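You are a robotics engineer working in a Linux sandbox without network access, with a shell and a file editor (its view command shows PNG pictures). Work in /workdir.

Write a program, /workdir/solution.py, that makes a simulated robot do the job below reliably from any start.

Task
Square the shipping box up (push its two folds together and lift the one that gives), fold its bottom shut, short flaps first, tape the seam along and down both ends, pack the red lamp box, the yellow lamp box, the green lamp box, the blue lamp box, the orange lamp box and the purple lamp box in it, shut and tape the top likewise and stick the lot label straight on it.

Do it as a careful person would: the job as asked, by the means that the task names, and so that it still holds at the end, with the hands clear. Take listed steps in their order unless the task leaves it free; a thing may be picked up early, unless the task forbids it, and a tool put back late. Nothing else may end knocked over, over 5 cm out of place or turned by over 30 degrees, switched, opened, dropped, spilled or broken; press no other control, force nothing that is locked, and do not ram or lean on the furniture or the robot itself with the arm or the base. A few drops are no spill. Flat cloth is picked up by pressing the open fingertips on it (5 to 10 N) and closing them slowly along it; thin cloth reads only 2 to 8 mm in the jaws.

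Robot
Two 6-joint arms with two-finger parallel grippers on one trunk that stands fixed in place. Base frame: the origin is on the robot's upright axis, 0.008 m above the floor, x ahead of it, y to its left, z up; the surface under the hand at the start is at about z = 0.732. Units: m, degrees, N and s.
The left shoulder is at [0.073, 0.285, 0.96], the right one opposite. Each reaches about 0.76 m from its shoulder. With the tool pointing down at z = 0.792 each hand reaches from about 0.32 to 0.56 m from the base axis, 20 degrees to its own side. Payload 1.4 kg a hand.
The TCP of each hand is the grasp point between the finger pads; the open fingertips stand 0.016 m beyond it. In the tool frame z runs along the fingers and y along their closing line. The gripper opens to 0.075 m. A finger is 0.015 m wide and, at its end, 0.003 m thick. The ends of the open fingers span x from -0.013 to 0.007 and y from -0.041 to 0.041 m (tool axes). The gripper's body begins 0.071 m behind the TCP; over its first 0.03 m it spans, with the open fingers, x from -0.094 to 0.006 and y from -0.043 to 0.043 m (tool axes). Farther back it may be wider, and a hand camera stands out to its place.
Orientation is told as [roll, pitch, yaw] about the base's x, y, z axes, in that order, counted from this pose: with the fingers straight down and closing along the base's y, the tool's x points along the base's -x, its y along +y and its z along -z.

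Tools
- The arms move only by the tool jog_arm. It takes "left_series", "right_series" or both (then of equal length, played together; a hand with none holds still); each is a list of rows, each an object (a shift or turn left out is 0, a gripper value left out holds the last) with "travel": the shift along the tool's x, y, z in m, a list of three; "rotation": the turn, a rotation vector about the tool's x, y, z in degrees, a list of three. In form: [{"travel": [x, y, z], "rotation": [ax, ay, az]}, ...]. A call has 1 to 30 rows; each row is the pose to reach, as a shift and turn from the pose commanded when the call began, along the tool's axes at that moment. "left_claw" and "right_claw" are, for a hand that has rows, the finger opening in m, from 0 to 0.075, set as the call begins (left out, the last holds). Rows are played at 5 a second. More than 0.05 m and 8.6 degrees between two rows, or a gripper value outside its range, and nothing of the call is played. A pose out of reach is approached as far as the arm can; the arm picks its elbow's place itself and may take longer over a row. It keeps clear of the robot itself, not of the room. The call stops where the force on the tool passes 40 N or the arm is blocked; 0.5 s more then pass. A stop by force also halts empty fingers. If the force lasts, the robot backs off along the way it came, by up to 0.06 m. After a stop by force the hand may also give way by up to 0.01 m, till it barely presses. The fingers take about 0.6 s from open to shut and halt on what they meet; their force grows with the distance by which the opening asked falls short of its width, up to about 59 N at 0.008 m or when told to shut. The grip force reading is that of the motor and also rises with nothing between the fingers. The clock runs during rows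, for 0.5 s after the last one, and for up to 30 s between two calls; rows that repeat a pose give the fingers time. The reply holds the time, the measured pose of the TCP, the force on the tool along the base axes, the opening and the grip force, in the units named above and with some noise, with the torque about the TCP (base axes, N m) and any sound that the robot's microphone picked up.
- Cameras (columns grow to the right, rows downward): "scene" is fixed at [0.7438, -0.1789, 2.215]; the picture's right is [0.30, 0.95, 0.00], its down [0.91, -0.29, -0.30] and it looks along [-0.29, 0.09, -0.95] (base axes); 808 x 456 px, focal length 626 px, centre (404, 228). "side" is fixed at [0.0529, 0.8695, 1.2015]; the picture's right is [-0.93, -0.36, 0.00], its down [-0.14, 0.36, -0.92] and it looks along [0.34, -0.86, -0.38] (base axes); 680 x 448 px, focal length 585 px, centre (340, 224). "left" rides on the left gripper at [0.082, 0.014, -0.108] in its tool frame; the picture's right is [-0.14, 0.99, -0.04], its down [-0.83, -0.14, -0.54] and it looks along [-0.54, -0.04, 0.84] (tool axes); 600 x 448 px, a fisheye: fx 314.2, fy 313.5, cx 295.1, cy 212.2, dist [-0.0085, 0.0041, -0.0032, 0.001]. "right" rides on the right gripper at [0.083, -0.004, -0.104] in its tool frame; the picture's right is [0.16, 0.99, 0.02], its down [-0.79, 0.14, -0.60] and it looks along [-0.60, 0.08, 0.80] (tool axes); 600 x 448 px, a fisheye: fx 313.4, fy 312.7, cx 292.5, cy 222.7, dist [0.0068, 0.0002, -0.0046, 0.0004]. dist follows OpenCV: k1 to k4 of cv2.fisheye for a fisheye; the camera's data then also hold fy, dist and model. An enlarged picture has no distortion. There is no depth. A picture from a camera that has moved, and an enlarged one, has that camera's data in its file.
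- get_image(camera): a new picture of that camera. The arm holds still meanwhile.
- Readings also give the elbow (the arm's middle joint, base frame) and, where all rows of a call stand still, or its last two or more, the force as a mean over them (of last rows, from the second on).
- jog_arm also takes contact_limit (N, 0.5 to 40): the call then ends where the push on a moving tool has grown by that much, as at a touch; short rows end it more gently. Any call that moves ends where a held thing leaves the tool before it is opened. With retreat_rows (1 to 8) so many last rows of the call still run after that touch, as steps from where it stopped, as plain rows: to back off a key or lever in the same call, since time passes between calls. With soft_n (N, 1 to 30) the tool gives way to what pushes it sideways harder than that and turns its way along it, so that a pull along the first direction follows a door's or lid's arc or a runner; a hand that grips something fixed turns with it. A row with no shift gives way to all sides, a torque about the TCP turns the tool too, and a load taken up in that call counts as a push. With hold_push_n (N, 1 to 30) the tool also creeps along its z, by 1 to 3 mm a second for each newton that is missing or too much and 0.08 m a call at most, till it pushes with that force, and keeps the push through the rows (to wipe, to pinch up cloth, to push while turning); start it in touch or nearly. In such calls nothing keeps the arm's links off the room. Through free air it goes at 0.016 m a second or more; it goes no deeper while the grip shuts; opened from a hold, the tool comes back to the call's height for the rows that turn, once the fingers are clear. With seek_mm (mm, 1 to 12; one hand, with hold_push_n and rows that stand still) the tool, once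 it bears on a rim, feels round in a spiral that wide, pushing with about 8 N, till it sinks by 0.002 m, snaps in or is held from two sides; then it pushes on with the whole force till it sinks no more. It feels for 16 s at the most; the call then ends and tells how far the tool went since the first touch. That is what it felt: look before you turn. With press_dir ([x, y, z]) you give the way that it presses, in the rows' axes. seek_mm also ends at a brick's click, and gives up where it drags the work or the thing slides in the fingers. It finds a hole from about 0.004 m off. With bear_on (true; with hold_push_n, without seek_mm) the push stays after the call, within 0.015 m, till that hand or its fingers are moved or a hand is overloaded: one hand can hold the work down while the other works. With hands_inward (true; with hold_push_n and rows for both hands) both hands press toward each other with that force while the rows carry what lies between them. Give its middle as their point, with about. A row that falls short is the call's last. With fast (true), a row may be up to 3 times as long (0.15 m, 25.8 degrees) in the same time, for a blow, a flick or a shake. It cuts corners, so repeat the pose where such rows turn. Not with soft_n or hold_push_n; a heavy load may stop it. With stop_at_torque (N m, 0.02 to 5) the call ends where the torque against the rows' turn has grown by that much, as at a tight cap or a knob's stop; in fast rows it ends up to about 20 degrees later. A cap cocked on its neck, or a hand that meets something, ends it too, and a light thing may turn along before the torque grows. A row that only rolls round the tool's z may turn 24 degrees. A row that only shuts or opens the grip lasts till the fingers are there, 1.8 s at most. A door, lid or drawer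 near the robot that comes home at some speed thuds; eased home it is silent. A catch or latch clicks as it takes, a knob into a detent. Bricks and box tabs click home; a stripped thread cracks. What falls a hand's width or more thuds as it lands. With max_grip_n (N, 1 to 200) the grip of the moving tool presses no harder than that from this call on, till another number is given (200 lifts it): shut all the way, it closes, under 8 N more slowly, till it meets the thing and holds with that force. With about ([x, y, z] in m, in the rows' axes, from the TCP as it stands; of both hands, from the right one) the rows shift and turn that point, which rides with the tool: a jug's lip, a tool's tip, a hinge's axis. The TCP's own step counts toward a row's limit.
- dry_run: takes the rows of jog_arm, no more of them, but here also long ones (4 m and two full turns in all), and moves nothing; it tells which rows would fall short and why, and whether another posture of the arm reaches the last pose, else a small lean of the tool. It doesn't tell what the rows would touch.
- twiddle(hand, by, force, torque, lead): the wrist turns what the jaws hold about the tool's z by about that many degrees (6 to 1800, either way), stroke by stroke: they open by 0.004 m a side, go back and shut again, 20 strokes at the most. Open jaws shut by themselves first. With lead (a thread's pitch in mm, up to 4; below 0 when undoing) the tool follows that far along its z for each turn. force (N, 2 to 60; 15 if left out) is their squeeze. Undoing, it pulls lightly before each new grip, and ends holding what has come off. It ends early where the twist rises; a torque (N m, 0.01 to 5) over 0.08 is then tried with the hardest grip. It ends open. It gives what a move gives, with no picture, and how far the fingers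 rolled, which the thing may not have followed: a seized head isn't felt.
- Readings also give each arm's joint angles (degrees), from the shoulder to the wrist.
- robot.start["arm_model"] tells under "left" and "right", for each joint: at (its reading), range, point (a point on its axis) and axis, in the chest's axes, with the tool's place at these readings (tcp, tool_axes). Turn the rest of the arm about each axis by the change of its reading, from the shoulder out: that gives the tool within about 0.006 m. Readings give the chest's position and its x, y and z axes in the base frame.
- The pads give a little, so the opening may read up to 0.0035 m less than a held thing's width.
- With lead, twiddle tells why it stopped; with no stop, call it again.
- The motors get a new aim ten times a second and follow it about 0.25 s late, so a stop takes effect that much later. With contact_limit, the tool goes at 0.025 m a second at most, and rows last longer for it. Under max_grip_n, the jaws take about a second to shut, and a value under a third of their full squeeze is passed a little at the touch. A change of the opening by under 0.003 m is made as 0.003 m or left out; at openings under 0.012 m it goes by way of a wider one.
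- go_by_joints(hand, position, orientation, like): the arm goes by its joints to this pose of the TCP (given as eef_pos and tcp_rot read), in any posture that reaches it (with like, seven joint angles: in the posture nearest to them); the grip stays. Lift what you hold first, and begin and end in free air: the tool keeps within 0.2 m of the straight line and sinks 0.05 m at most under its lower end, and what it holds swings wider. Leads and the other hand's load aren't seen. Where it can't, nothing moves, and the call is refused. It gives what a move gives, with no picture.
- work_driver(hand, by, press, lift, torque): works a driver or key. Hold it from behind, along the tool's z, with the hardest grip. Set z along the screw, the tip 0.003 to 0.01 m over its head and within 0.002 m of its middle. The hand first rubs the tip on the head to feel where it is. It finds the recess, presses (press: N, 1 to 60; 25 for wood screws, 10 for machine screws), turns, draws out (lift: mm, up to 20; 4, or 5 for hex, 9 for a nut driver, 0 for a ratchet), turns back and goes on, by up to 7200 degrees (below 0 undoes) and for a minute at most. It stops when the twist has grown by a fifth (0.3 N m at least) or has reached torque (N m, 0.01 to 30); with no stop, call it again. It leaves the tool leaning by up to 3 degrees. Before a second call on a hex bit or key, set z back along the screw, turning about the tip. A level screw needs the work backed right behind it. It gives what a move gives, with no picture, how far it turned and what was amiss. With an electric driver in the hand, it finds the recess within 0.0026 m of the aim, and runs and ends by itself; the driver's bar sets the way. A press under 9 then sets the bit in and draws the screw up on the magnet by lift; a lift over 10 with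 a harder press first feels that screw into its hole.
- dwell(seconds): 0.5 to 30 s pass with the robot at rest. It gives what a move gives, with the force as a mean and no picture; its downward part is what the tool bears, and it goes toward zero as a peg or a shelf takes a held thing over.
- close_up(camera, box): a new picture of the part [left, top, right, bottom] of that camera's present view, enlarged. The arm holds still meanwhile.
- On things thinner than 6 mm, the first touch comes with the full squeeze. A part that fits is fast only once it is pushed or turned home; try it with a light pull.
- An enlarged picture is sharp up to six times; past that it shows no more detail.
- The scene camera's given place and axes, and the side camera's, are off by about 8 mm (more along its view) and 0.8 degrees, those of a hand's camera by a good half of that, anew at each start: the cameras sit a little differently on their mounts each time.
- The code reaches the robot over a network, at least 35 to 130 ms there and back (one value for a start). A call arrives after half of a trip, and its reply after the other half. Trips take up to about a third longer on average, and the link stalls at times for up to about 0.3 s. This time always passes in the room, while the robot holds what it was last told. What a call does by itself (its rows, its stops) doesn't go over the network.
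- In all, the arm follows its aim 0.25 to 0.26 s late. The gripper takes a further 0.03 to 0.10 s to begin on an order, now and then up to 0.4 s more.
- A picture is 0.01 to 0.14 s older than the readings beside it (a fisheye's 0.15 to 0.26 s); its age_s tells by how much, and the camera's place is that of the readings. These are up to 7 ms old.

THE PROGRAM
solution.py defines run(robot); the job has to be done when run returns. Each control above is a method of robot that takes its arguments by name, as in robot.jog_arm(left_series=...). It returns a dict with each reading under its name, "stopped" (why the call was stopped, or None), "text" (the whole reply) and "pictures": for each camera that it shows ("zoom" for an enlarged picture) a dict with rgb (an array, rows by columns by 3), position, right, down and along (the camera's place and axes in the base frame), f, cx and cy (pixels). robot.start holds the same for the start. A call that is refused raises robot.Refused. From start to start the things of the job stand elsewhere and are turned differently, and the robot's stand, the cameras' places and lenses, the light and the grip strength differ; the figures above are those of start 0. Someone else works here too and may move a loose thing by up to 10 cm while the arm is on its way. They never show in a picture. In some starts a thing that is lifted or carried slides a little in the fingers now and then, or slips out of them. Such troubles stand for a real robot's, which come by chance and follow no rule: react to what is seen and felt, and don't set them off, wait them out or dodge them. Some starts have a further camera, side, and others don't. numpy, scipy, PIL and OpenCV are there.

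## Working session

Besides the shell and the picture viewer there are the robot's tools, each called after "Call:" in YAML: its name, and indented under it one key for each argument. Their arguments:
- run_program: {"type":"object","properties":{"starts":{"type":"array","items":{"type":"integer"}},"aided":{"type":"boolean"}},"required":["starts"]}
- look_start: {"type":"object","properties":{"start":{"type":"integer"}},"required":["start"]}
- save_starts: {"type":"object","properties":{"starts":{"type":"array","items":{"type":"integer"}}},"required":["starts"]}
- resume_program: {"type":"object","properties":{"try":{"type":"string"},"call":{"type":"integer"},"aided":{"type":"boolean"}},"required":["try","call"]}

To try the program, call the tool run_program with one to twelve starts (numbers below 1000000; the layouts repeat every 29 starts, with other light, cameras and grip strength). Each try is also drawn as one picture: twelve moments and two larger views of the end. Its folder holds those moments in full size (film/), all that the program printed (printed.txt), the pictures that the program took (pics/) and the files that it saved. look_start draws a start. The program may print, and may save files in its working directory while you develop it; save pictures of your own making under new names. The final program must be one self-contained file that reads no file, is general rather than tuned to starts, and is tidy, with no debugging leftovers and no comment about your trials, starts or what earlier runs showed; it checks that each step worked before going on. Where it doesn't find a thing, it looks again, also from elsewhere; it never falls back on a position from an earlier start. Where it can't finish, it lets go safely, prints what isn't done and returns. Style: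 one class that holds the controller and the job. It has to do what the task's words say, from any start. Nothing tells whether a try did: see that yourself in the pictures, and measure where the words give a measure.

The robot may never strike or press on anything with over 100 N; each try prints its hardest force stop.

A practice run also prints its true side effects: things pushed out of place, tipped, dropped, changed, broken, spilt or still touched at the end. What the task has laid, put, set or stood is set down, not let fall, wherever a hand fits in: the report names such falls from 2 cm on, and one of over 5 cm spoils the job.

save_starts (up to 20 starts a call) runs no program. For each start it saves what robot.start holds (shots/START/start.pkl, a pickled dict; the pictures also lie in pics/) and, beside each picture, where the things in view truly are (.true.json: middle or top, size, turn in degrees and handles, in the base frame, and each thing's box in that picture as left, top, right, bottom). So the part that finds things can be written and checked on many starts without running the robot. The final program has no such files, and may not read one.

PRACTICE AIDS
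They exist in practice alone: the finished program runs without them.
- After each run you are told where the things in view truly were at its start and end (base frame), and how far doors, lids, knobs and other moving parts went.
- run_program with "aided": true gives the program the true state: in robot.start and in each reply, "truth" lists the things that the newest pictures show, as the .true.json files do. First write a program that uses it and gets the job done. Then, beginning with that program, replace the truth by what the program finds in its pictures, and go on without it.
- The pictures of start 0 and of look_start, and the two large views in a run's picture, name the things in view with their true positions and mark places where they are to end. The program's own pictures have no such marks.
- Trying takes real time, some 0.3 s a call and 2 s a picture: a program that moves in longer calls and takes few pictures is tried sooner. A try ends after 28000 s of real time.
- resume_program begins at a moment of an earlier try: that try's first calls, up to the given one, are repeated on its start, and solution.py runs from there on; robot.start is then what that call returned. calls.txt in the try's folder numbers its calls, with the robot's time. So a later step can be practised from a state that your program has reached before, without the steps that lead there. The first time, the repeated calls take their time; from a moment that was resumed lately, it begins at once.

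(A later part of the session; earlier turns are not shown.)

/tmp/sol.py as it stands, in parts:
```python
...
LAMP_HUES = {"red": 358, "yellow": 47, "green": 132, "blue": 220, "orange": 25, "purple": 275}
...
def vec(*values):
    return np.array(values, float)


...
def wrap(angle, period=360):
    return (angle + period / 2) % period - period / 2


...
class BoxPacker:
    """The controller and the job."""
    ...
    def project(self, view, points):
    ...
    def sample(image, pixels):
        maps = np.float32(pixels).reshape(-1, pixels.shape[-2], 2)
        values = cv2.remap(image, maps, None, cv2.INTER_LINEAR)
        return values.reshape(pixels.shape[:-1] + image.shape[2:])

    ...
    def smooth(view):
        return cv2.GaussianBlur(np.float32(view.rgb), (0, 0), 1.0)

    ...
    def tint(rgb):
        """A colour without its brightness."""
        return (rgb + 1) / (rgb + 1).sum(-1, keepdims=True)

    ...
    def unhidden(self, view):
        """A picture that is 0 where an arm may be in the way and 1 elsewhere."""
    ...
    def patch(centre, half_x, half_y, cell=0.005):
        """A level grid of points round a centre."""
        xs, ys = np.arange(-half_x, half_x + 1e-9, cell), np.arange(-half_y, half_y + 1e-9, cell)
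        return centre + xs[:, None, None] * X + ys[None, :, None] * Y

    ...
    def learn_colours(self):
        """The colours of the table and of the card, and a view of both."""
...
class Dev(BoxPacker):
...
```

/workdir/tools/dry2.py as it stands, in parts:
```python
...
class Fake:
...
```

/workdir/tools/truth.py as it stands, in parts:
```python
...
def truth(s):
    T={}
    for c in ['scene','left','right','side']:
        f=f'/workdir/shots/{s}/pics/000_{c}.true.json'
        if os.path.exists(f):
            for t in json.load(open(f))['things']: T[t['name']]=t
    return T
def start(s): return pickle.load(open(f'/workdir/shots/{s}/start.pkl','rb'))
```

```bash
cd /workdir && cat src/20_motion.py src/30_vision.py
```

```text
    # ------------------------------------------------------------------ moving

    def call(self, tool, **arguments):
        reply = getattr(self.robot, tool)(**arguments)
        if "left_eef_pos" in reply:
            self.reply = reply
        self.heard += str(reply.get("heard", "")).replace(",", " ").split()
        return reply

    def take_measured_as_commanded(self, hand):
        arm = self.arms[hand]
        arm.commanded, arm.goal, arm.in_step = self.joints(hand), self.pose(hand), False

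    def play(self, rows, claws=None, **options):
        """Plays joint commands, as many for one hand as for the other."""
        rows = {hand: np.vstack([self.arms[hand].commanded, q]) for hand, q in rows.items()}
        pieces = 1
        for hand, q in rows.items():
            p, R = self.chain(hand, np.linspace(q[:-1], q[1:], 11))[2:]
            shifts = np.linalg.norm(np.diff(p, axis=0), axis=2)
            turns = np.degrees(np.linalg.norm(np.diff(R, axis=0), axis=(2, 3))) / np.sqrt(2)
            pieces = np.maximum(pieces, np.ceil(10 * np.maximum(shifts / 0.045, turns / 8).max(0)))
            self.arms[hand].claw = (claws or {}).get(hand, self.arms[hand].claw)
        rows = {hand: np.vstack([np.linspace(a, b, int(n) + 1)[1:] for a, b, n in zip(q, q[1:], pieces)])
                for hand, q in rows.items()}
        done = 0
        while done < pieces.sum():
            arguments = {hand + "_claw": float(claw) for hand, claw in (claws or {}).items()}
            for hand, q in rows.items():
                arm = self.arms[hand]
                origin, axes = self.chain(hand, arm.commanded)[2:]
                p, R = self.chain(hand, q[done:done + 30])[2:]
                travels = (p - TIP * R[:, :, 2] - origin) @ axes + TIP * Z
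                arguments[hand + "_series"] = [{"travel": travel.tolist(), "rotation": turn.tolist()}
                                               for travel, turn in zip(travels, unspin(axes.T @ R))]
                arm.commanded = q[done:done + 30][-1]
            reply = self.call("jog_arm", **arguments, **options)
            stopped = reply["stopped"] or ("out of reach" if "out of reach" in reply["text"] else None)
            if stopped:
                self.call("dwell", seconds=0.8)
                for hand in HANDS:
                    self.take_measured_as_commanded(hand)
                if "held thing" not in stopped:
                    raise RuntimeError("a move was cut short: " + stopped)
                done += int(stopped.split()[3]) - 1 if stopped.split()[3].isdigit() else 29
                return self.play({hand: q[min(done, len(q) - 1):] for hand, q in rows.items()}, claws, **options)
            done += 30

    def between(self, ways, step, turn, starts=None):
        """Aims at most a step and a turn apart, on straight lines through each hand's aims."""
        last = dict(starts or {hand: self.arms[hand].goal for hand in ways})
        rows = {hand: [] for hand in ways}
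        for goals in zip(*ways.values()):
            turns = [unspin(goal.R @ last[hand].R.T) for hand, goal in zip(ways, goals)]
            count = max(max(np.linalg.norm(goal.p - last[hand].p) / step, np.linalg.norm(by) / turn)
                        for hand, goal, by in zip(ways, goals, turns))
            for hand, goal, by in zip(ways, goals, turns):
                start, last[hand] = last[hand], goal
                for share in np.linspace(0, 1, max(1, int(np.ceil(count - 1e-6))) + 1)[1:]:
                    blend = Aim(*(a + share * (b - a) for a, b in zip(start, goal)))
                    rows[hand].append(blend._replace(R=spin(share * by) @ start.R))
        return rows

    def move(self, ways, step=0.015, turn=6, claws=None):
        """Moves one hand or both on straight lines through lists of aims."""
        rows = self.between(ways, step, turn)
        self.play({hand: [self.command(hand, row) for row in rows[hand]] for hand in ways}, claws)
        for hand, way in ways.items():
            self.arms[hand].goal = way[-1]

    def grip(self, hand, claw, force=200):
        goal = self.arms[hand].goal
        self.play({hand: [self.command(hand, goal)] * 3}, {hand: claw}, max_grip_n=force)
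        self.arms[hand].goal = goal

    def route(self, hand, start, end, margin=0.02):
        """Postures that lead clear of everything from start to end."""
        arm = self.arms[hand]
        ends = np.array([start, end])
        tips, slack = self.pose_at(hand, ends).p, self.clearance(hand, ends) - 0.002

        def free(a, b):
            q = np.linspace(a, b, int(np.abs(b - a).max() / 4) + 3)
            away = np.linalg.norm(self.pose_at(hand, q).p[:, None] - tips, axis=2)
            return (self.clearance(hand, q) >= np.minimum(margin, (slack + 0.15 * away).min(1))).all()

        if free(start, end):
            return [end]
        for spread in (15, 30, 45):
            vias = start + self.random.random((300, 1)) * (end - start) + self.random.normal(0, spread, (300, 6))
            vias = np.clip(vias, arm.low + 3, arm.high - 3)
            vias = vias[(self.clearance(hand, vias) > margin) & self.faces_outward(hand, vias)]
            from_start, to_end = [], []
            for via in sorted(vias, key=lambda q: np.linalg.norm((ends - q) * (1, 1, 1, 1, 1, 0.3), axis=1).sum())[:40]:
                leaves, arrives = free(start, via), free(via, end)
                if leaves and arrives:
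                    return [via, end]
                from_start += [via] * int(leaves)
                to_end += [via] * int(arrives)
            for first, second in itertools.product(from_start[:5], to_end[:5]):
                if free(first, second):
                    return [first, second, end]
        raise RuntimeError(f"the {hand} arm finds no clear way")

    def faces_outward(self, hand, q):
        """Whether the wrist lies well ahead of the arm's upright axis, where its posture is plain."""
        wrist = self.chain(hand, q)[0][..., 4, :] - self.arms[hand].base
        return (wrist * mix(q[..., :1], X, Y)).sum(-1) > 0.09

    def travel(self, hand, goal, claw=None):
        """Takes a hand through free air to an aim."""
        arm = self.arms[hand]
        if not arm.in_step:
            self.fall_in_step(hand)
        arm.claw = arm.claw if claw is None else claw
        end = self.command(hand, goal)
        sag = self.give(hand, end, goal)
        way = self.route(hand, self.joints(hand), end - sag)
        way = [np.clip(q + self.give(hand, q, goal), arm.low, arm.high) for q in way[:-1]] + [end]
        self.play({hand: way}, None if claw is None else {hand: claw})
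        arm.goal = goal
        if not arm.in_step:
            self.fall_in_step(hand)

    def fall_in_step(self, hand):
        """Rows count from the pose last commanded: after a stop, this makes that pose known again."""
        arm = self.arms[hand]
        q = np.clip(arm.commanded, arm.low, arm.high)
        p, R = self.chain(hand, q)[2:]
        try:
            reply = self.call("go_by_joints", hand=hand, position=(p - TIP * R[:, 2]).tolist(),
                              orientation=Rotation.from_matrix(R @ DOWN).as_euler("xyz", degrees=True).tolist(),
                              like=np.insert(q, 2, 0).tolist())
        except self.robot.Refused:
            return
        arm.commanded, arm.in_step = q, not reply["stopped"]

    def stand_back(self, hand, points):
        """Folds an arm away to where it hides the fewest of these points from the scene camera."""
        eye = self.camera_pose("scene")[0]
        rays = unit(np.asarray(points) - eye)
        q = np.array([(SIDE[hand] * swing, lift, bend, nod, 90, 0) for swing in range(-30, 121, 15)
                      for lift, bend, nod in ((-25, 110, 75), (-45, 125, 70), (-55, 110, 80))], float)
        q = q[self.clearance(hand, q) > 0.025]
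        balls = self.balls(hand, q)
        misses = np.linalg.norm(np.cross(balls[:, :, None, :3] - eye, rays), axis=-1) - balls[:, :, 3:]
        hidden = (misses.min(1) < 0.02).mean(1)
        far = np.abs(q - self.joints(hand)).max(1)
        near = self.pose_at(hand, q).p[:, 1] * SIDE[hand] < 0.25
        self.travel(hand, self.pose_at(hand, q[np.argmin(hidden + 0.05 * near + far / 5000)]))

    # ------------------------------------------------------------------ seeing

    def mount_of(self, camera, picture):
        """A camera's given place and axes: in the base frame, or in that of the hand that it rides on."""
        p = np.array(picture["position"], float)
        R = Rotation.from_matrix(np.stack([picture[key] for key in ("right", "down", "along")], 1)).as_matrix()
        if camera in HANDS:
            tip, axes = self.read_pose(camera)
            return axes.T @ (p - tip), axes.T @ R
        return p, R

    def camera_pose(self, camera, q=None):
        """A camera's true place and axes; that of a hand's camera when the joints read q."""
        (p, R), error = self.mounts[camera], self.camera_errors[camera]
        p, R = p + R @ error[:3], R @ spin(error[3:])
        if camera in HANDS:
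            hand = self.pose_at(camera, q)
            return hand.p + hand.R @ p, hand.R @ R
        return p, R

    def view_of(self, camera, picture):
        return SimpleNamespace(
            camera=camera, rgb=np.ascontiguousarray(picture["rgb"]), q=self.joints(camera) if camera in HANDS else None,
            focal=vec(picture["f"], picture.get("fy", picture["f"])), centre=vec(picture["cx"], picture["cy"]),
            fisheye=picture["dist"] if picture.get("model") == "fisheye" else None,
            postures=[(hand, self.joints(hand), self.opening(hand)) for hand in HANDS])

    def project(self, view, points):
        p, R = self.camera_pose(view.camera, view.q)
        seen = (points - p) @ R
        flat, depth = seen[..., :2], seen[..., 2:]
        if view.fisheye is None:
            return view.centre + view.focal * flat / np.maximum(depth, 0.01)
        radius = np.linalg.norm(flat, axis=-1, keepdims=True) + 1e-12
        angle = np.arctan2(radius, depth)
        return view.centre + view.focal * flat / radius * angle * np.polyval([*view.fisheye[::-1], 1], angle ** 2)

    def look(self, camera, points=None):
        """A new picture; with points, one that is enlarged round them."""
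        if camera in HANDS:
            self.call("dwell", seconds=0.5)
        if points is None:
            return self.view_of(camera, self.call("get_image", camera=camera)["pictures"][camera])
        whole = self.view_of(camera, self.lenses[camera])
        size = vec(*whole.rgb.shape[1::-1])
        pixels = self.project(whole, np.asarray(points))
        half = size / 2 * np.clip((np.ptp(pixels, axis=0) / size).max(), 1 / 5, 0.9)
        middle = np.clip((pixels.min(0) + pixels.max(0)) / 2, half, size - half)
        box = [int(edge) for edge in (*(middle - half), *(middle + half))]
        return self.view_of(camera, self.call("close_up", camera=camera, box=box)["pictures"]["zoom"])

    @staticmethod
    def sample(image, pixels):
        maps = np.float32(pixels).reshape(-1, pixels.shape[-2], 2)
        values = cv2.remap(image, maps, None, cv2.INTER_LINEAR)
        return values.reshape(pixels.shape[:-1] + image.shape[2:])

    @staticmethod
    def smooth(view):
        return cv2.GaussianBlur(np.float32(view.rgb), (0, 0), 1.0)

    @staticmethod
    def tint(rgb):
        """A colour without its brightness."""
        return (rgb + 1) / (rgb + 1).sum(-1, keepdims=True)

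    def likeness(self, view, colour, tolerance, darkest=0.3):
        """A picture that is 1 where the view has this colour in any light and -1 where it hasn't."""
        rgb = self.smooth(view)
        off = np.linalg.norm(self.tint(rgb) - self.tint(colour), axis=-1) / tolerance
        bright = rgb.sum(-1) / colour.sum() / darkest
        return np.float32(np.clip(3 * np.minimum(1 - off, bright - 1), -1, 1))

    def unhidden(self, view):
        """A picture that is 0 where an arm may be in the way and 1 elsewhere."""
        mask = np.ones(view.rgb.shape[:2], np.float32)
        eye, axes = self.camera_pose(view.camera, view.q)
        balls = np.vstack([self.balls(hand, q, claw, loaded=False) for hand, q, claw in view.postures])
        balls = balls[(balls[:, :3] - eye) @ axes[:, 2] > 0.07]
        radii = (balls[:, 3] + 0.006) * view.focal[0] / np.linalg.norm(balls[:, :3] - eye, axis=1)
        for pixel, radius in zip(np.clip(self.project(view, balls[:, :3]), -9999, 9999), radii):
            cv2.circle(mask, (int(pixel[0]), int(pixel[1])), int(radius), 0, -1)
        return mask

    def outline(self, view, solids, spacing=5):
        """The silhouette of convex solids: its mask, and points on its edge with their outward normals.

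        The points are given as weights on the solids' corners, so that they move with these.
        """
        eye = self.camera_pose(view.camera, view.q)[0]
        points = np.vstack(solids)
        mask = np.zeros(view.rgb.shape[:2], np.uint8)
        pick, first, weights, normals = np.eye(len(points)), 0, [], []
        for solid in solids:
            seen = (solid - eye) @ frame(solid.mean(0) - eye, vec(0.6, 0.8, 0.1))
            ring = first + cv2.convexHull(np.float32(seen[:, :2] / seen[:, 2:]), returnPoints=False)[:, 0]
            first += len(solid)
            pixels, rim = self.project(view, points[ring]), []
            lengths = np.linalg.norm(np.roll(pixels, -1, 0) - pixels, axis=1)
            for a, b, length in zip(ring, np.roll(ring, -1), lengths):
                line = np.linspace(pick[a], pick[b], min(int(length / spacing), 40) + 2)
                rim.append(self.project(view, line @ points))
                weights.append(line[1:-1])
                normals.append(unit(rim[-1][2:] - rim[-1][:-2])[:, ::-1] * (1, -1))
            cv2.fillPoly(mask, [np.int32(np.clip(np.vstack(rim), -9999, 9999) * 16)], 1, shift=4)
        weights, normals = np.vstack(weights), np.vstack(normals)
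        pixels = self.project(view, weights @ points)
        beyond = self.sample(mask, pixels[:, None] + normals[:, None] * vec(2, 4, 7)[:, None])
        keep = ~beyond.any(1) & ((pixels > 6) & (pixels < vec(*mask.shape[::-1]) - 7)).all(1)
        return mask, weights[keep], normals[keep]

    def edges(self, view, likeness, solids, reach):
        """Where the picture shows the edge of a silhouette, sought up to reach pixels to both sides."""
        _, weights, normals = self.outline(view, solids)
        found = SimpleNamespace(view=view, weights=weights, normals=normals, pixels=normals, sought=0)
        if not len(weights):
            return found
        pixels = self.project(view, weights @ np.vstack(solids))
        width = 4 + reach // 4
        offsets = np.arange(-reach - width, reach + width + 1)
        lines = pixels[:, None] + normals[:, None] * offsets[:, None]
        visible = self.sample(self.unhidden(view), lines) > 0.99
        sums = np.cumsum(self.sample(likeness, lines) * visible, 1)
        steps = (2 * sums[:, width:-width] - sums[:, :-2 * width] - sums[:, 2 * width:]) / width
        best = np.argmax(steps - 0.3 * np.abs(offsets[width:-width]) / reach, 1)
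        rows = np.arange(len(best))
        slopes = np.linalg.norm(np.gradient(self.sample(self.smooth(view), lines), axis=1), axis=2)
        near = best[:, None] + width + np.arange(-3, 5)
        slopes = slopes[rows[:, None], near] ** 3 + 1e-9
        pixels = pixels + normals * ((slopes * offsets[near]).sum(1) / slopes.sum(1))[:, None]
        good = steps[rows, best] > 1.15
        found.weights, found.normals, found.pixels = weights[good], normals[good], pixels[good]
        found.sought = visible[:, reach:-reach].all(1).sum()
        return found

    def misfit(self, edges, solids):
        """How many pixels the solids' silhouette lies off the edges found."""
        return ((self.project(edges.view, edges.weights @ np.vstack(solids)) - edges.pixels) * edges.normals).sum(1)

    def fit(self, views, likenesses, shape, guess, spreads, reaches=(16, 8, 4)):
        """The numbers at which shape(numbers) best fits the views, and the share of its edge that is met."""
        guess, spreads = np.array(guess, float), np.array(spreads, float)
        steps = np.zeros(len(guess))
        for reach in reaches:
            solids = shape(guess + steps * spreads)
            found = [self.edges(view, likeness, solids, reach) for view, likeness in zip(views, likenesses)]

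            def misses(trial):
                moved = shape(guess + trial * spreads)
                off = np.concatenate([self.misfit(edges, moved) for edges in found]) * 4 / reach
                return np.r_[0.6 * np.sign(off) * np.sqrt(np.log1p(off ** 2)), trial]
            steps = least_squares(misses, steps, max_nfev=15, ftol=1e-4).x
        solids = shape(guess + steps * spreads)
        met = sum((np.abs(self.misfit(edges, solids)) < 2.5).sum() for edges in found)
        return guess + steps * spreads, met / max(20, sum(edges.sought for edges in found))

    def search(self, view, likeness, shape, guess, reach, yaws):
        """The place within reach of the guess and the yaw at which shape(x, y, yaw) best covers its colour."""
        likeness = likeness * self.unhidden(view)
        best, best_score = vec(*guess[:2], yaws[0]), -np.inf
        for yaw in yaws:
            solids = shape(vec(*guess[:2], yaw))
            points = np.vstack(solids)
            middle, extent = (points.min(0) + points.max(0)) / 2, np.ptp(points, axis=0)
            cell = max(0.002, extent.max() / 70)
            span, extra = int(0.75 * np.linalg.norm(extent) / cell), int(reach / cell) + 1
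            ticks = np.arange(-span - extra, span + extra + 1) * cell
            grid = middle + ticks[:, None, None] * X + ticks[None, :, None] * Y
            eye = self.camera_pose(view.camera, view.q)[0]
            inside = np.zeros((2 * span + 1,) * 2, np.float32)
            for solid in solids:
                cast = eye + (solid - eye) * ((middle[2] - eye[2]) / (solid[:, 2:] - eye[2]))
                hull = cv2.convexHull(np.int32(np.round((cast - middle)[:, 1::-1] / cell + span)))
                cv2.fillConvexPoly(inside, hull, 1)
            template = 2 * inside - cv2.dilate(inside, np.ones((7, 7)))
            scores = cv2.matchTemplate(self.sample(likeness, self.project(view, grid)), template, cv2.TM_CCORR)
            score = scores.max() / np.abs(template).sum()
            if score > best_score:
                shift = (np.array(np.unravel_index(scores.argmax(), scores.shape)) - extra) * cell
                best, best_score = vec(*(guess[:2] + shift), yaw), score
        return best, best_score

    @staticmethod
    def patch(centre, half_x, half_y, cell=0.005):
        """A level grid of points round a centre."""
        xs, ys = np.arange(-half_x, half_x + 1e-9, cell), np.arange(-half_y, half_y + 1e-9, cell)
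        return centre + xs[:, None, None] * X + ys[None, :, None] * Y
```

```bash
cd /workdir && cat src/35_shapes.py src/38_calib.py src/40_survey.py src/99_end.py dev/d1.py tools/harness.py tools/dev.py tools/off.py tools/ed.py tools/dry2.py
```

```text
    # ------------------------------------------------------------------ the things' shapes

    @staticmethod
    def carton(centre, R, corner=90, upper=(0, 0, 0, 0), lower=(0, 0, 0, 0)):
        """The carton's panels. R holds u, a and the tube's axis; flaps count front, right, back, left."""
        u, a, axis = R.T
        slant = mix(corner, u, a)
        blocks = []
        for side, along, over in zip(range(4), (u, slant, -u, -slant), (-slant, u, slant, -u)):
            length, apart = (WIDTH, LENGTH) if side % 2 else (LENGTH, WIDTH)
            height = HEIGHT - 2 * BOARD * (side % 2)
            outward = np.cross(along, axis)
            middle = centre + apart / 2 * over + BOARD / 2 * outward
            blocks.append(Block(middle, frame(axis, outward), vec(length, BOARD, height) / 2))
            for end, angle in ((axis, upper[side]), (-axis, lower[side])):
                flap = mix(angle, end, -outward)
                blocks.append(Block(middle + height / 2 * end + FLAP / 2 * flap, frame(flap, np.cross(flap, along)),
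                                    vec(length - 0.006, BOARD, FLAP) / 2))
        return blocks

    def lying_carton(self, x, y, yaw, corner=2):
        """The carton on its front wall, whose middle is at x, y."""
        u = mix(yaw, X, Y)
        centre = vec(x, y, self.table + BOARD) + WIDTH / 2 * mix(corner, u, Z)
        return self.carton(centre, np.stack([u, Z, np.cross(u, Z)], 1), corner)

    def flat_faces(self, place):
        """The faces of the flat carton that the light falls on."""
        blocks = self.lying_carton(*place)
        return ([corners(block._replace(half=block.half - 0.012 * X)) for block in blocks[:6]]
                + [corners(block)[[2, 3, 6, 7]] for block in blocks[6:]])

    # ------------------------------------------------------------------ calibration

    def viewpoints(self, hand, points, count, farthest=0.42):
        """Postures, as unlike each other as can be, from which a hand's camera sees the points."""
        arm = self.arms[hand]
        q = self.random.uniform(np.maximum(arm.low + 5, (-75, -45, 0, -70, 30, -110)),
                                np.minimum(arm.high - 5, (75, 80, 160, 90, 150, 110)), (60000, 6))
        eyes, axes = self.camera_pose(hand, q)
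        sight = points.mean(0) - eyes
        seen = (points - eyes[:, None]) @ axes
        across, down = np.moveaxis(np.degrees(np.arctan2(seen[..., :2], seen[..., 2:])), -1, 0)
        good = ((np.abs(across) < 50) & (down > -40) & (down < 36)).all(1) & (unit(sight)[:, 2] < -0.6)
        q, distance = q[good], np.linalg.norm(sight[good], axis=1)
        good = (self.clearance(hand, q) > 0.035) & self.faces_outward(hand, q)
        q, distance = q[good], distance[good]
        if len(q) < count:
            raise RuntimeError(f"the {hand} camera has no clear view")
        q = q[distance <= max(farthest, np.percentile(distance, 40))]
        chosen = [q[np.abs(q - self.joints(hand)).max(1).argmin()]]
        while len(chosen) < count:
            apart = np.linalg.norm((q[:, None] - chosen) * (1, 0.7, 0.7, 1, 1, 0.5), axis=2)
            chosen.append(q[apart.min(1).argmax()])
        return sorted(chosen, key=lambda posture: posture[5])

    def card_likeness(self, view, points):
        """Where a view shows card, whose colour in this camera is read off at the points."""
        pixels = self.project(view, points)
        rgb = self.sample(self.smooth(view), pixels)[self.sample(self.unhidden(view), pixels) > 0.5]
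        rgb = rgb[(np.linalg.norm(self.tint(rgb) - self.tint(self.colours["card"]), axis=1) < 0.07) & (rgb[:, 0] > 60)]
        return self.likeness(view, np.median(rgb, 0) if len(rgb) > 20 else self.colours["card"], 0.028, 0.4)

    def adjust(self, views, place):
        """Finds the joints' zero errors, the cameras' errors and the table's height from views of the flat carton."""
        def shape(numbers):
            self.table, self.camera_errors["scene"] = numbers[3], numbers[4:10]
            for hand, part in zip(HANDS, numbers[10:].reshape(2, 15)):
                arm, upright = self.arms[hand], vec(0, 25, 90, 65, 90, 0)
                arm.offsets, self.camera_errors[hand] = part[:6], part[9:]
                arm.shift = part[6:9] - np.diff(self.chain(hand, upright + [0 * arm.offsets, arm.offsets])[2], axis=0)[0]
            return self.flat_faces(numbers[:3])

        middle = self.patch(vec(*place[:2], self.table) + WIDTH / 2 * mix(place[2], X, Y), 0.08, 0.1)
        likenesses = [self.card_likeness(view, middle) for view in views]
        spreads = np.r_[0.05, 0.05, 5, 0.02, 0.008, 0.008, 0.015, [0.6] * 3,
                        [0.4, 0.25, 0.25, 3, 3, 3, 0.002, 0.002, 0.002, 0.004, 0.004, 0.008, 0.4, 0.4, 0.4] * 2]
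        numbers, met = self.fit(views, likenesses, shape, np.r_[place, self.table, np.zeros(36)], spreads, (40, 24, 12, 6, 4))
        return numbers[:3], met

    # ------------------------------------------------------------------ finding the things

    def learn_colours(self):
        """The colours of the table and of the card, and a view of both."""
        area = self.patch(vec(0.48, 0, self.table), 0.26, 0.36)
        view = self.look("scene", area.reshape(-1, 3))
        pixels = self.project(view, area)
        rgb = self.sample(self.smooth(view), pixels)[self.sample(self.unhidden(view), pixels) > 0.5]
        tint = self.tint(rgb)
        warm = (tint[:, 0] > tint[:, 2] + 0.02) & (tint[:, 1] > tint[:, 2] + 0.015) & (tint[:, 2] > 0.2)
        self.colours["table"] = np.median(rgb[tint[:, 0] < 0.22], 0)
        self.colours["card"] = np.median(rgb[warm & (rgb[:, 0] > 0.6 * np.percentile(rgb[:, 0], 90))], 0)
        return view

    def find_flat_carton(self, view):
        def shape(place):
            return [corners(block) for block in self.lying_carton(*place)]
        likeness = self.likeness(view, self.colours["card"], 0.028, 0.4)
        return self.search(view, likeness, shape, vec(0.47, 0.06), 0.25, np.arange(-140, -39, 3))


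def run(robot):
    BoxPacker(robot).run()
def main(s):
    area=s.patch(vec(0.5,0,0.75),0.22,0.55,0.11).reshape(-1,3)
    for h in HANDS[::-1]: s.stand_back(h,area)
    v=s.learn_colours(); x,sc=s.find_flat_carton(v); P(x,sc); s.flat=x
    s.look('scene',s.patch(vec(0.47,0.36,0.78),0.22,0.28).reshape(-1,3)); s.look('scene',s.patch(vec(0.48,-0.37,0.8),0.24,0.27).reshape(-1,3))
    u=mix(x[2],X,Y); pts=corners(Block(vec(*x[:2],s.table)+0.075*u,frame(Z,np.cross(Z,u)),vec(.16,.11,0)))[::2]
    s.look('scene',np.vstack([corners(k) for k in s.lying_carton(*x)])[:,None].repeat(1,1).reshape(-1,3)*1.25-0.25*pts.mean(0))
    for h in HANDS:
        for q in s.viewpoints(h,pts,8): P(h,q.round()); s.travel(h,s.pose_at(h,q)); s.look(h)
        s.stand_back(h,area)

# ======================================================================= dev harness
import pickle, base64, zlib, traceback, time
np.set_printoptions(precision=4, suppress=True, linewidth=190)
_out = open('out.txt', 'w')
def P(*a): print(*a, file=_out, flush=True)
def _pack(o):
    if isinstance(o, Aim): return ('__Aim', tuple(o))
    if isinstance(o, Block): return ('__Block', tuple(o))
    if isinstance(o, SimpleNamespace): return ('__NS', _pack(vars(o)))
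    if isinstance(o, dict): return {k: _pack(v) for k, v in o.items()}
    if isinstance(o, (list, tuple)): return type(o)(_pack(v) for v in o)
    return o
def _unpack(o):
    if isinstance(o, tuple) and len(o) == 2 and isinstance(o[0], str) and o[0].startswith('__'):
        return Aim(*o[1]) if o[0] == '__Aim' else Block(*o[1]) if o[0] == '__Block' else SimpleNamespace(**_unpack(o[1]))
    if isinstance(o, dict): return {k: _unpack(v) for k, v in o.items()}
    if isinstance(o, (list, tuple)): return type(o)(_unpack(v) for v in o)
    return o
class Halt(BaseException): pass
class Dev(BoxPacker):
    def __init__(s, robot, state=None):
        s.views = []; s.states = {}; s.truth = {t['name']: t for t in robot.start.get('truth', [])}; s.fresh = {}; s.n = 0
        if state: s.__dict__.update(_unpack(state)); s.robot = robot
        else: BoxPacker.__init__(s, robot)
        for l in s.lenses.values():
            if 'shape' in l: l['rgb'] = np.zeros(l['shape'], np.uint8)
    def state(s):
        d = {k: v for k, v in vars(s).items() if k not in ('robot', 'views', 'states') and not callable(v)}
        d['reply'] = {k: v for k, v in s.reply.items() if k not in ('pictures', 'truth')}
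        d['lenses'] = {c: dict({k: v for k, v in l.items() if k != 'rgb'}, shape=l['rgb'].shape) for c, l in s.lenses.items()}
        return zlib.compress(pickle.dumps(_pack(d)))
    def mark(s, tag=''):
        s.states[s.n] = s.state()
        if tag: P(f'== [{s.n}] t={s.reply.get("clock")} {tag}'); s.states[tag] = s.n
    def call(s, tool, **k):
        s.n += 1
        try: r = BoxPacker.call(s, tool, **k)
        except s.robot.Refused as e: P(f'[{s.n}] REFUSED', tool, str(e)[:150]); raise
        if 'truth' in r: s.fresh = {t['name']: t for t in r['truth']}; s.truth.update(s.fresh)
        for l in r['text'].split('\n'):
            if any(w in l for w in ('stopped', 'out of reach', 'leant')) or ('heard' in l and l.strip('heard: rip,')): P(f'[{s.n}] !!', l[:170])
        return r
    def look(s, *a, **k):
        v = BoxPacker.look(s, *a, **k); v.n = s.n
        s.views.append(_pack(SimpleNamespace(**{k: x for k, x in vars(v).items() if k != 'rgb'}, truth=s.fresh))); s.mark()
        return v
    def command(s, hand, goal):
        q = BoxPacker.command(s, hand, goal); r = s.room(hand, goal)
        if r < getattr(s, 'worst', (0,))[0]: s.worst = (round(r, 1), hand, s.posture(hand, goal)[0].round())
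        return q
    def move(s, *a, **k):
        s.worst = (0,); BoxPacker.move(s, *a, **k); s.mark()
        if s.worst[0] < -2: P(f'[{s.n}] reach', *s.worst)
    def travel(s, *a, **k):
        s.worst = (0,); BoxPacker.travel(s, *a, **k); s.mark()
        if s.worst[0] < -2: P(f'[{s.n}] reach (travel)', *s.worst)
    def short(s, tag=''):
        t = s.fresh; b = t.get('shipping box', {})
        P(f'  [{s.n}] {tag} T:', b.get('centre'), b.get('yaw'), b.get('tilt'), 'in', t.get('shipping box inside', {}).get('top'), 'th', [v['now'] for k, v in t.items() if 'wall' in k][:2],
          ' '.join(k[13] + k.split()[3][0] + '=' + str(int(v['now'])) for k, v in sorted(t.items()) if 'flap' in k))
    def peek(s, tag='', at=None, size=0.16, camera='side'):
        at = vec(0.44, 0.03, 0.85) if at is None else at
        s.look(camera, corners(Block(at, np.eye(3), np.full(3, size)))); s.short(tag)
    def dump(s): pickle.dump(dict(views=s.views, states=s.states), open('log.pkl', 'wb'))
def run(robot):
    s = Dev(robot, STATE and pickle.loads(zlib.decompress(base64.b64decode(STATE))))
    try: main(s)
    except BaseException: P('ABORT', traceback.format_exc()[-700:])
    s.mark('end'); s.dump()
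"""dev.py script [runprefix call|tag]: builds solution.py = src + harness + dev/script.py"""
import sys,glob,pickle,base64,os; sys.path[:0]=['/workdir/tools']; import build
def text(script,state=None):
    return build.source()+open('/workdir/tools/harness.py').read()+f'STATE={state and base64.b64encode(state)!r}\n'+(open('/workdir/tools/logs.py').read() if os.path.exists('/workdir/tools/logs.py') else '')+open(f'/workdir/dev/{script}.py').read()
def getstate(run,key):
    d=glob.glob(f'/workdir/runs/{run}')+glob.glob(f'/workdir/runs/{run}*'); S=pickle.load(open(d[0]+'/log.pkl','rb'))['states']; n=int(key) if str(key).isdigit() else S[key]
    return d[0],n,S[n]
if __name__=='__main__':
    st=None
    if len(sys.argv)>2: d,n,st=getstate(*sys.argv[2:4]); print(d,n)
    open('/workdir/solution.py','w').write(text(sys.argv[1],st))
"""offline access: from off import *; b,views=replay(run[,key])"""
import sys,os,glob,types; sys.path[:0]=['/workdir/tools']; import build,dev
os.makedirs('/tmp/dry',exist_ok=True); os.chdir('/tmp/dry')
_src=build.source()+open('/workdir/tools/harness.py').read(); open('/tmp/sol.py','w').write(_src); exec(compile(_src,'/tmp/sol.py','exec'))
def replay(run,key='end'):
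    d,n,st=dev.getstate(run,key); b=Dev(SimpleNamespace(start={}),pickle.loads(zlib.decompress(st)))
    V=_unpack(pickle.load(open(d+'/log.pkl','rb'))['views'])
    F=sorted([f for f in glob.glob(d+'/pics/*.png') if '/000_' not in f],key=lambda f:int(f.split('/')[-1].split('_')[0]))[-len(V):]
    for v,f in zip(V,F):
        v.rgb=cv2.imread(f)[...,::-1].copy()
        if not hasattr(v,'postures'): c=Dev(SimpleNamespace(start={}),pickle.loads(zlib.decompress(dev.getstate(run,v.n)[2]))); v.postures=[(h,c.joints(h),.075) for h in HANDS]
    return b,V
def draw(b,v,solids,im=None,col=(0,0,255)):
    im=v.rgb[...,::-1].copy() if im is None else im; _,w,n=b.outline(v,solids,3)
    for p in b.project(v,w@np.vstack(solids)): cv2.circle(im,tuple(np.round(p).astype(int).tolist()),1,col,-1)
    return im
def mont(ims,cols,size=None):
    size=size or ims[0].shape[1::-1]; ims=[cv2.resize(i if i.ndim==3 else cv2.cvtColor(np.uint8(127+127*i),cv2.COLOR_GRAY2BGR),size,interpolation=cv2.INTER_AREA) for i in ims]; ims+=[ims[0]*0]*(-len(ims)%cols)
    cv2.imwrite('/workdir/view/a.png',np.vstack([np.hstack(ims[i:i+cols]) for i in range(0,len(ims),cols)]))
def sub(f,a,b,n=1):
    f='/workdir/'+f if '/' in f else __import__('glob').glob(f'/workdir/src/{f}*')[0]; s=open(f).read()
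    assert s.count(a)>=1 and (n==0 or s.count(a)==n),(f,a,s.count(a)); open(f,'w').write(s.replace(a,b))
def method(f,name,new):
    import re
    f=__import__('glob').glob(f'/workdir/src/{f}*')[0]; s=open(f).read()
    m=re.search(r'(    @staticmethod\n)?    def %s\(.*?\n\n(?=    def |    @|    # ---|\Z)'%name,s,re.S); assert m,name
    open(f,'w').write(s[:m.start()]+(new.strip('\n')+'\n\n' if new else '')+s[m.end():])
"""dry2.py start: runs solution.py against a kinematic stand-in that always shows the start pictures"""
import sys,os,runpy,numpy as np; sys.path[:0]=['/workdir/tools','/workdir/exp']
from lib0 import rv,rpy,torpy,Arm,V,tov; import truth as T
class Fake:
    class Refused(Exception): pass
    def __init__(s,S):
        s.S=S; s.A={h:Arm(S['arm_model'][h]) for h in('left','right')}; s.t=0
        s.pose={h:(V(*S[h+'_eef_pos']),rpy(*S[h+'_tcp_rot'])) for h in s.A}; s.w={h:.075 for h in s.A}; s.start=s.rep()
    def rep(s):
        r=dict(s.S); r['stopped']=None; r['text']=''; r['clock']=round(s.t)
        for h in s.A: r[h+'_eef_pos']=s.pose[h][0]; r[h+'_tcp_rot']=torpy(s.pose[h][1]); r[h+'_gripper_width']=s.w[h]
        r['pictures']=dict(s.S['pictures'],zoom=s.S['pictures']['scene']); return r
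    def jog_arm(s,**k):
        for h in s.A:
            s.w[h]=k.get(h+'_claw',s.w[h]); p,R=s.pose[h]
            for x in k.get(h+'_series',[]):
                n=(p+R@x['travel'],R@rv(x['rotation'])); assert np.linalg.norm(n[0]-s.pose[h][0])<.05 and np.linalg.norm(tov(n[1]@s.pose[h][1].T))<8.6; s.pose[h]=n
        s.t+=0.6+0.2*max(len(k.get(h+'_series',[])) for h in s.A); return s.rep()
    def go_by_joints(s,hand,position,orientation,like=None): s.pose[hand]=(V(*position),rpy(*orientation)); return s.rep()
    def __getattr__(s,n): return lambda **k:s.rep()
if __name__=='__main__':
    os.makedirs('/tmp/dry',exist_ok=True); os.chdir('/tmp/dry'); runpy.run_path('/workdir/solution.py')['run'](Fake(T.start(int(sys.argv[1])))); print(open('out.txt').read())
```

```bash
cd /workdir && cat tools/truth.py && ./py -c "
import truth as T
t=T.truth(3) if hasattr(T,'truth') else None
print(t if t is None else '\n'.join(str(v)[:260] for v in (t.values() if isinstance(t,dict) else t)))
" | head -40; ls runs | tail -8; ls runs/075_start3 runs/075_start3/pics
```

```text
import json,pickle,numpy as np,os
def truth(s):
    T={}
    for c in ['scene','left','right','side']:
        f=f'/workdir/shots/{s}/pics/000_{c}.true.json'
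        if os.path.exists(f):
            for t in json.load(open(f))['things']: T[t['name']]=t
    return T
def start(s): return pickle.load(open(f'/workdir/shots/{s}/start.pkl','rb'))
{'name': 'shipping box', 'centre': [0.472, 0.069, 0.735], 'size': [0.22, 0.111, 0.004], 'yaw': -88.0, 'tilt': 0, 'foot_top_z': [0.733, 0.736], 'box': [304, 283, 388, 311]}
{'name': 'red lamp box', 'centre': [0.316, -0.224, 0.777], 'size': [0.046, 0.046, 0.088], 'yaw': 42.0, 'tilt': 0, 'foot_top_z': [0.733, 0.821], 'box': [481, 229, 496, 267]}
{'name': 'shipping box inside', 'top': [0.423, 0.068, 0.811], 'size': [0.208, 0.138], 'yaw': -88.0}
{'name': 'yellow lamp box', 'centre': [0.383, -0.257, 0.777], 'size': [0.046, 0.046, 0.088], 'yaw': -160.0, 'tilt': 0, 'foot_top_z': [0.733, 0.821]}
{'name': 'green lamp box', 'centre': [0.384, -0.418, 0.777], 'size': [0.046, 0.046, 0.088], 'yaw': -133.0, 'tilt': 0, 'foot_top_z': [0.733, 0.821], 'box': [488, 205, 510, 241]}
{'name': 'blue lamp box', 'centre': [0.371, -0.509, 0.777], 'size': [0.046, 0.046, 0.088], 'yaw': 38.0, 'tilt': 0, 'foot_top_z': [0.733, 0.821], 'box': [508, 198, 530, 233]}
{'name': 'orange lamp box', 'centre': [0.493, -0.281, 0.777], 'size': [0.046, 0.046, 0.088], 'yaw': 177.0, 'tilt': 0, 'foot_top_z': [0.733, 0.821], 'box': [423, 207, 444, 246]}
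{'name': 'purple lamp box', 'centre': [0.378, -0.332, 0.777], 'size': [0.046, 0.046, 0.088], 'yaw': -2.0, 'tilt': 0, 'foot_top_z': [0.733, 0.821], 'box': [479, 212, 497, 234]}
{'name': 'lot label', 'centre': [0.499, 0.501, 0.808], 'size': [0.06, 0.09, 0.0], 'yaw': -67.0, 'tilt': 0, 'foot_top_z': [0.807, 0.809], 'box': [155, 311, 216, 335]}
{'name': 'shipping box front bottom flap', 'centre': [0.379, 0.066, 0.735], 'handles': [[0.348, 0.101, 0.735]], 'moves': 'turns', 'axis': [-0.03, 1.0, 0.0], 'pivot': [0.417, 0.067, 0.735], 'now': 0.0, 'shut_open': [90.0, 0.0], 'box': [344, 284, 430, 322]}
{'name': 'shipping box back bottom flap', 'centre': [0.383, -0.083, 0.744], 'handles': [[0.354, -0.12, 0.744]], 'moves': 'turns', 'axis': [0.03, -1.0, 0.0], 'pivot': [0.421, -0.082, 0.744], 'now': 0.0, 'shut_open': [90.0, 0.0], 'box': [387, 255, 436, 293]}
{'name': 'shipping box left bottom flap', 'centre': [0.382, 0.102, 0.741], 'handles': [[0.352, 0.077, 0.742]], 'moves': 'turns', 'axis': [0.03, -1.0, 0.03], 'pivot': [0.42, 0.103, 0.741], 'now': 0.0, 'shut_open': [90.0, 0.0], 'box': [342, 282, 411, 319]}
{'name': 'shipping box back wall', 'centre': [0.477, -0.081, 0.744], 'moves': 'turns', 'axis': [-1.0, -0.03, 0.0], 'pivot': [0.48, -0.191, 0.742], 'now': 178.0, 'shut_open': [90.0, 0.0], 'box': [348, 243, 436, 283]}
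{'name': 'shipping box left wall', 'centre': [0.471, 0.104, 0.741], 'moves': 'turns', 'axis': [-1.0, -0.03, 0.0], 'pivot': [0.474, 0.029, 0.742], 'now': 2.0, 'shut_open': [90.0, 0.0], 'box': [305, 270, 383, 308]}
{'name': 'shipping box back top flap', 'centre': [0.57, -0.078, 0.744], 'handles': [[0.6, -0.077, 0.744]], 'moves': 'turns', 'axis': [-0.03, 1.0, 0.0], 'pivot': [0.532, -0.079, 0.744], 'now': 0.0, 'shut_open': [90.0, 0.0], 'box': [326, 237, 401, 269]}
{'name': 'shipping box left top flap', 'centre': [0.561, 0.107, 0.741], 'handles': [[0.591, 0.107, 0.741]], 'moves': 'turns', 'axis': [-0.03, 1.0, -0.03], 'pivot': [0.523, 0.106, 0.741], 'now': 0.0, 'shut_open': [90.0, 0.0], 'box': [283, 262, 348, 293]}
074_start14
074_start3
075_start14
075_start20
075_start23
075_start3
075_start34
075_start5
runs/075_start3:
calls.txt
film
film.png
log.pkl
out.txt
pics
printed.txt
solution.py

runs/075_start3/pics:
000_left.json
000_left.png
000_right.json
000_right.png
000_scene.json
000_scene.png
000_side.json
000_side.png
005_zoom.json
005_zoom.png
006_zoom.json
006_zoom.png
008_zoom.json
008_zoom.png
009_zoom.json
009_zoom.png
013_left.json
013_left.png
016_left.json
016_left.png
020_left.json
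020_left.png
023_left.json
023_left.png
027_left.json
027_left.png
030_left.json
030_left.png
034_left.json
034_left.png
037_left.json
037_left.png
043_right.json
043_right.png
046_right.json
046_right.png
050_right.json
050_right.png
053_right.json
053_right.png
057_right.json
057_right.png
060_right.json
060_right.png
064_right.json
064_right.png
068_right.json
068_right.png
```

```bash
cd /workdir && cat >> tools/off.py <<'EOF'
import truth as T
def shot(n):
    """a packer on a saved start whose looks give the start pictures"""
    import dry2
    b=Dev(dry2.Fake(T.start(n))); b.truth=T.truth(n); b.table=b.truth['shipping box']['foot_top_z'][0]-0.0005
    return b
EOF
cat > /tmp/c1.py <<'EOF'
from off import *
import colorsys
D={}
for n in range(40):
    b=shot(n); v=b.learn_colours(); sm=b.smooth(v); un=b.unhidden(v); card=b.colours['card']
    D.setdefault('card',[]).append((card,card)); D.setdefault('table',[]).append((b.colours['table'],card))
    hsv=cv2.cvtColor(sm/255,cv2.COLOR_RGB2HSV)
    for k,h in LAMP_HUES.items():
        t=b.truth.get(k+' lamp box')
        if not t: continue
        px=b.project(v,b.patch(vec(*t['centre'][:2],t['foot_top_z'][1]),0.03,0.03,0.002))
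        if b.sample(un,px).min()<.5: continue
        c=b.sample(sm,px).reshape(-1,3); H=b.sample(hsv,np.round(px)).reshape(-1,3)
        g=(abs(wrap(H[:,0]-h))<14)&(H[:,1]>.4)&(b.tint(c)[:,0]>.06)
        if g.sum()<50: print(n,k,'few',g.sum()); continue
        c=c[g]; c=c[c.sum(1)>np.percentile(c.sum(1),30)]
        D.setdefault(k,[]).append((np.median(c,0),card))
nom=np.mean([BoxPacker.tint(c) for c,_ in D['card']],0); print(nom)
for k,L in D.items():
    c=np.array([x for x,_ in L]); w=np.array([x/y*nom*450 for x,y in L])
    for name,a in(('raw',c),('wb',w)):
        H=cv2.cvtColor(np.float32(a[None]/255),cv2.COLOR_RGB2HSV)[0]; h0=LAMP_HUES.get(k,180 if k=='table' else 40); h=h0+wrap(H[:,0]-h0)
        print(k,name,len(L),'rgb',np.median(a,0).round(),'tint',BoxPacker.tint(a).mean(0).round(3),BoxPacker.tint(a).std(0).round(3),'hue',np.percentile(h,[0,50,100]).round(),'sat',np.percentile(H[:,1],[0,50,100]).round(2),'val',np.percentile(H[:,2],[0,50,100]).round(2))
EOF
./py /tmp/c1.py
```

```text
2 purple few 4Traceback (most recent call last):
  File "/tmp/c1.py", line 5, in <module>
    b=shot(n); v=b.learn_colours(); sm=b.smooth(v); un=b.unhidden(v); card=b.colours['card']
  File "/workdir/tools/off.py", line 24, in shot
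    b=Dev(dry2.Fake(T.start(n))); b.truth=T.truth(n); b.table=b.truth['shipping box']['foot_top_z'][0]-0.0005
                                                              ~~~~~~~^^^^^^^^^^^^^^^^
KeyError: 'shipping box'
```

```bash
cd /workdir && sed -i "s/b.table=b.truth\['shipping box'\]\['foot_top_z'\]\[0\]-0.0005/b.table=min(t['foot_top_z'][0] for t in b.truth.values() if 'foot_top_z' in t)/" tools/off.py && ./py /tmp/c1.py
```

```text
2 purple few 4
12 red few 49
13 purple few 46
22 purple few 16
23 yellow few 1
25 purple few 0
[0.3579 0.3466 0.2955]
card raw 40 rgb [168. 162. 139.] tint [0.358 0.347 0.295] [0.011 0.008 0.009] hue [24. 50. 87.] sat [0.08 0.18 0.26] val [0.52 0.66 0.91]
card wb 40 rgb [161. 156. 133.] tint [0.358 0.347 0.296] [0. 0. 0.] hue [49. 49. 49.] sat [0.17 0.17 0.17] val [0.63 0.63 0.63]
table raw 40 rgb [ 19. 105. 114.] tint [0.084 0.433 0.484] [0.036 0.054 0.044] hue [166. 185. 207.] sat [0.65 0.85 0.99] val [0.31 0.48 0.73]
table wb 40 rgb [ 18.  99. 109.] tint [0.084 0.432 0.484] [0.036 0.053 0.043] hue [165. 186. 209.] sat [0.63 0.84 0.99] val [0.34 0.45 0.62]
red raw 33 rgb [173.  56.  56.] tint [0.595 0.203 0.201] [0.037 0.018 0.027] hue [354. 360. 368.] sat [0.51 0.69 0.78] val [0.37 0.68 0.92]
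red wb 33 rgb [160.  53.  52.] tint [0.595 0.203 0.202] [0.034 0.017 0.024] hue [355. 359. 367.] sat [0.52 0.69 0.77] val [0.38 0.63 0.8 ]
yellow raw 28 rgb [193. 168.  31.] tint [0.488 0.422 0.09 ] [0.029 0.019 0.038] hue [42. 51. 59.] sat [0.47 0.84 0.92] val [0.4  0.76 0.99]
yellow wb 28 rgb [195. 168.  30.] tint [0.488 0.422 0.09 ] [0.026 0.015 0.038] hue [47. 50. 57.] sat [0.48 0.85 0.92] val [0.38 0.76 0.91]
orange raw 36 rgb [193. 115.  51.] tint [0.531 0.321 0.149] [0.031 0.013 0.028] hue [20. 28. 32.] sat [0.51 0.74 0.82] val [0.45 0.76 0.98]
orange wb 36 rgb [185. 108.  49.] tint [0.531 0.32  0.149] [0.03  0.008 0.029] hue [24. 27. 30.] sat [0.52 0.73 0.83] val [0.4  0.73 0.85]
purple raw 32 rgb [ 93.  61. 141.] tint [0.322 0.209 0.469] [0.011 0.014 0.02 ] hue [262. 266. 274.] sat [0.42 0.55 0.66] val [0.24 0.55 0.68]
purple wb 32 rgb [ 86.  55. 127.] tint [0.321 0.209 0.47 ] [0.006 0.014 0.016] hue [261. 266. 270.] sat [0.45 0.56 0.65] val [0.23 0.5  0.63]
green raw 33 rgb [ 54. 140.  72.] tint [0.206 0.52  0.274] [0.018 0.027 0.015] hue [124. 133. 138.] sat [0.48 0.6  0.71] val [0.31 0.55 0.73]
green wb 33 rgb [ 48. 135.  65.] tint [0.206 0.52  0.274] [0.017 0.025 0.013] hue [128. 133. 139.] sat [0.48 0.61 0.71] val [0.26 0.53 0.72]
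blue raw 34 rgb [ 45.  90. 181.] tint [0.156 0.286 0.558] [0.025 0.013 0.032] hue [215. 220. 227.] sat [0.52 0.73 0.81] val [0.34 0.71 0.87]
blue wb 34 rgb [ 44.  88. 175.] tint [0.156 0.285 0.559] [0.024 0.013 0.031] hue [216. 220. 226.] sat [0.53 0.73 0.79] val [0.29 0.69 0.94]
```

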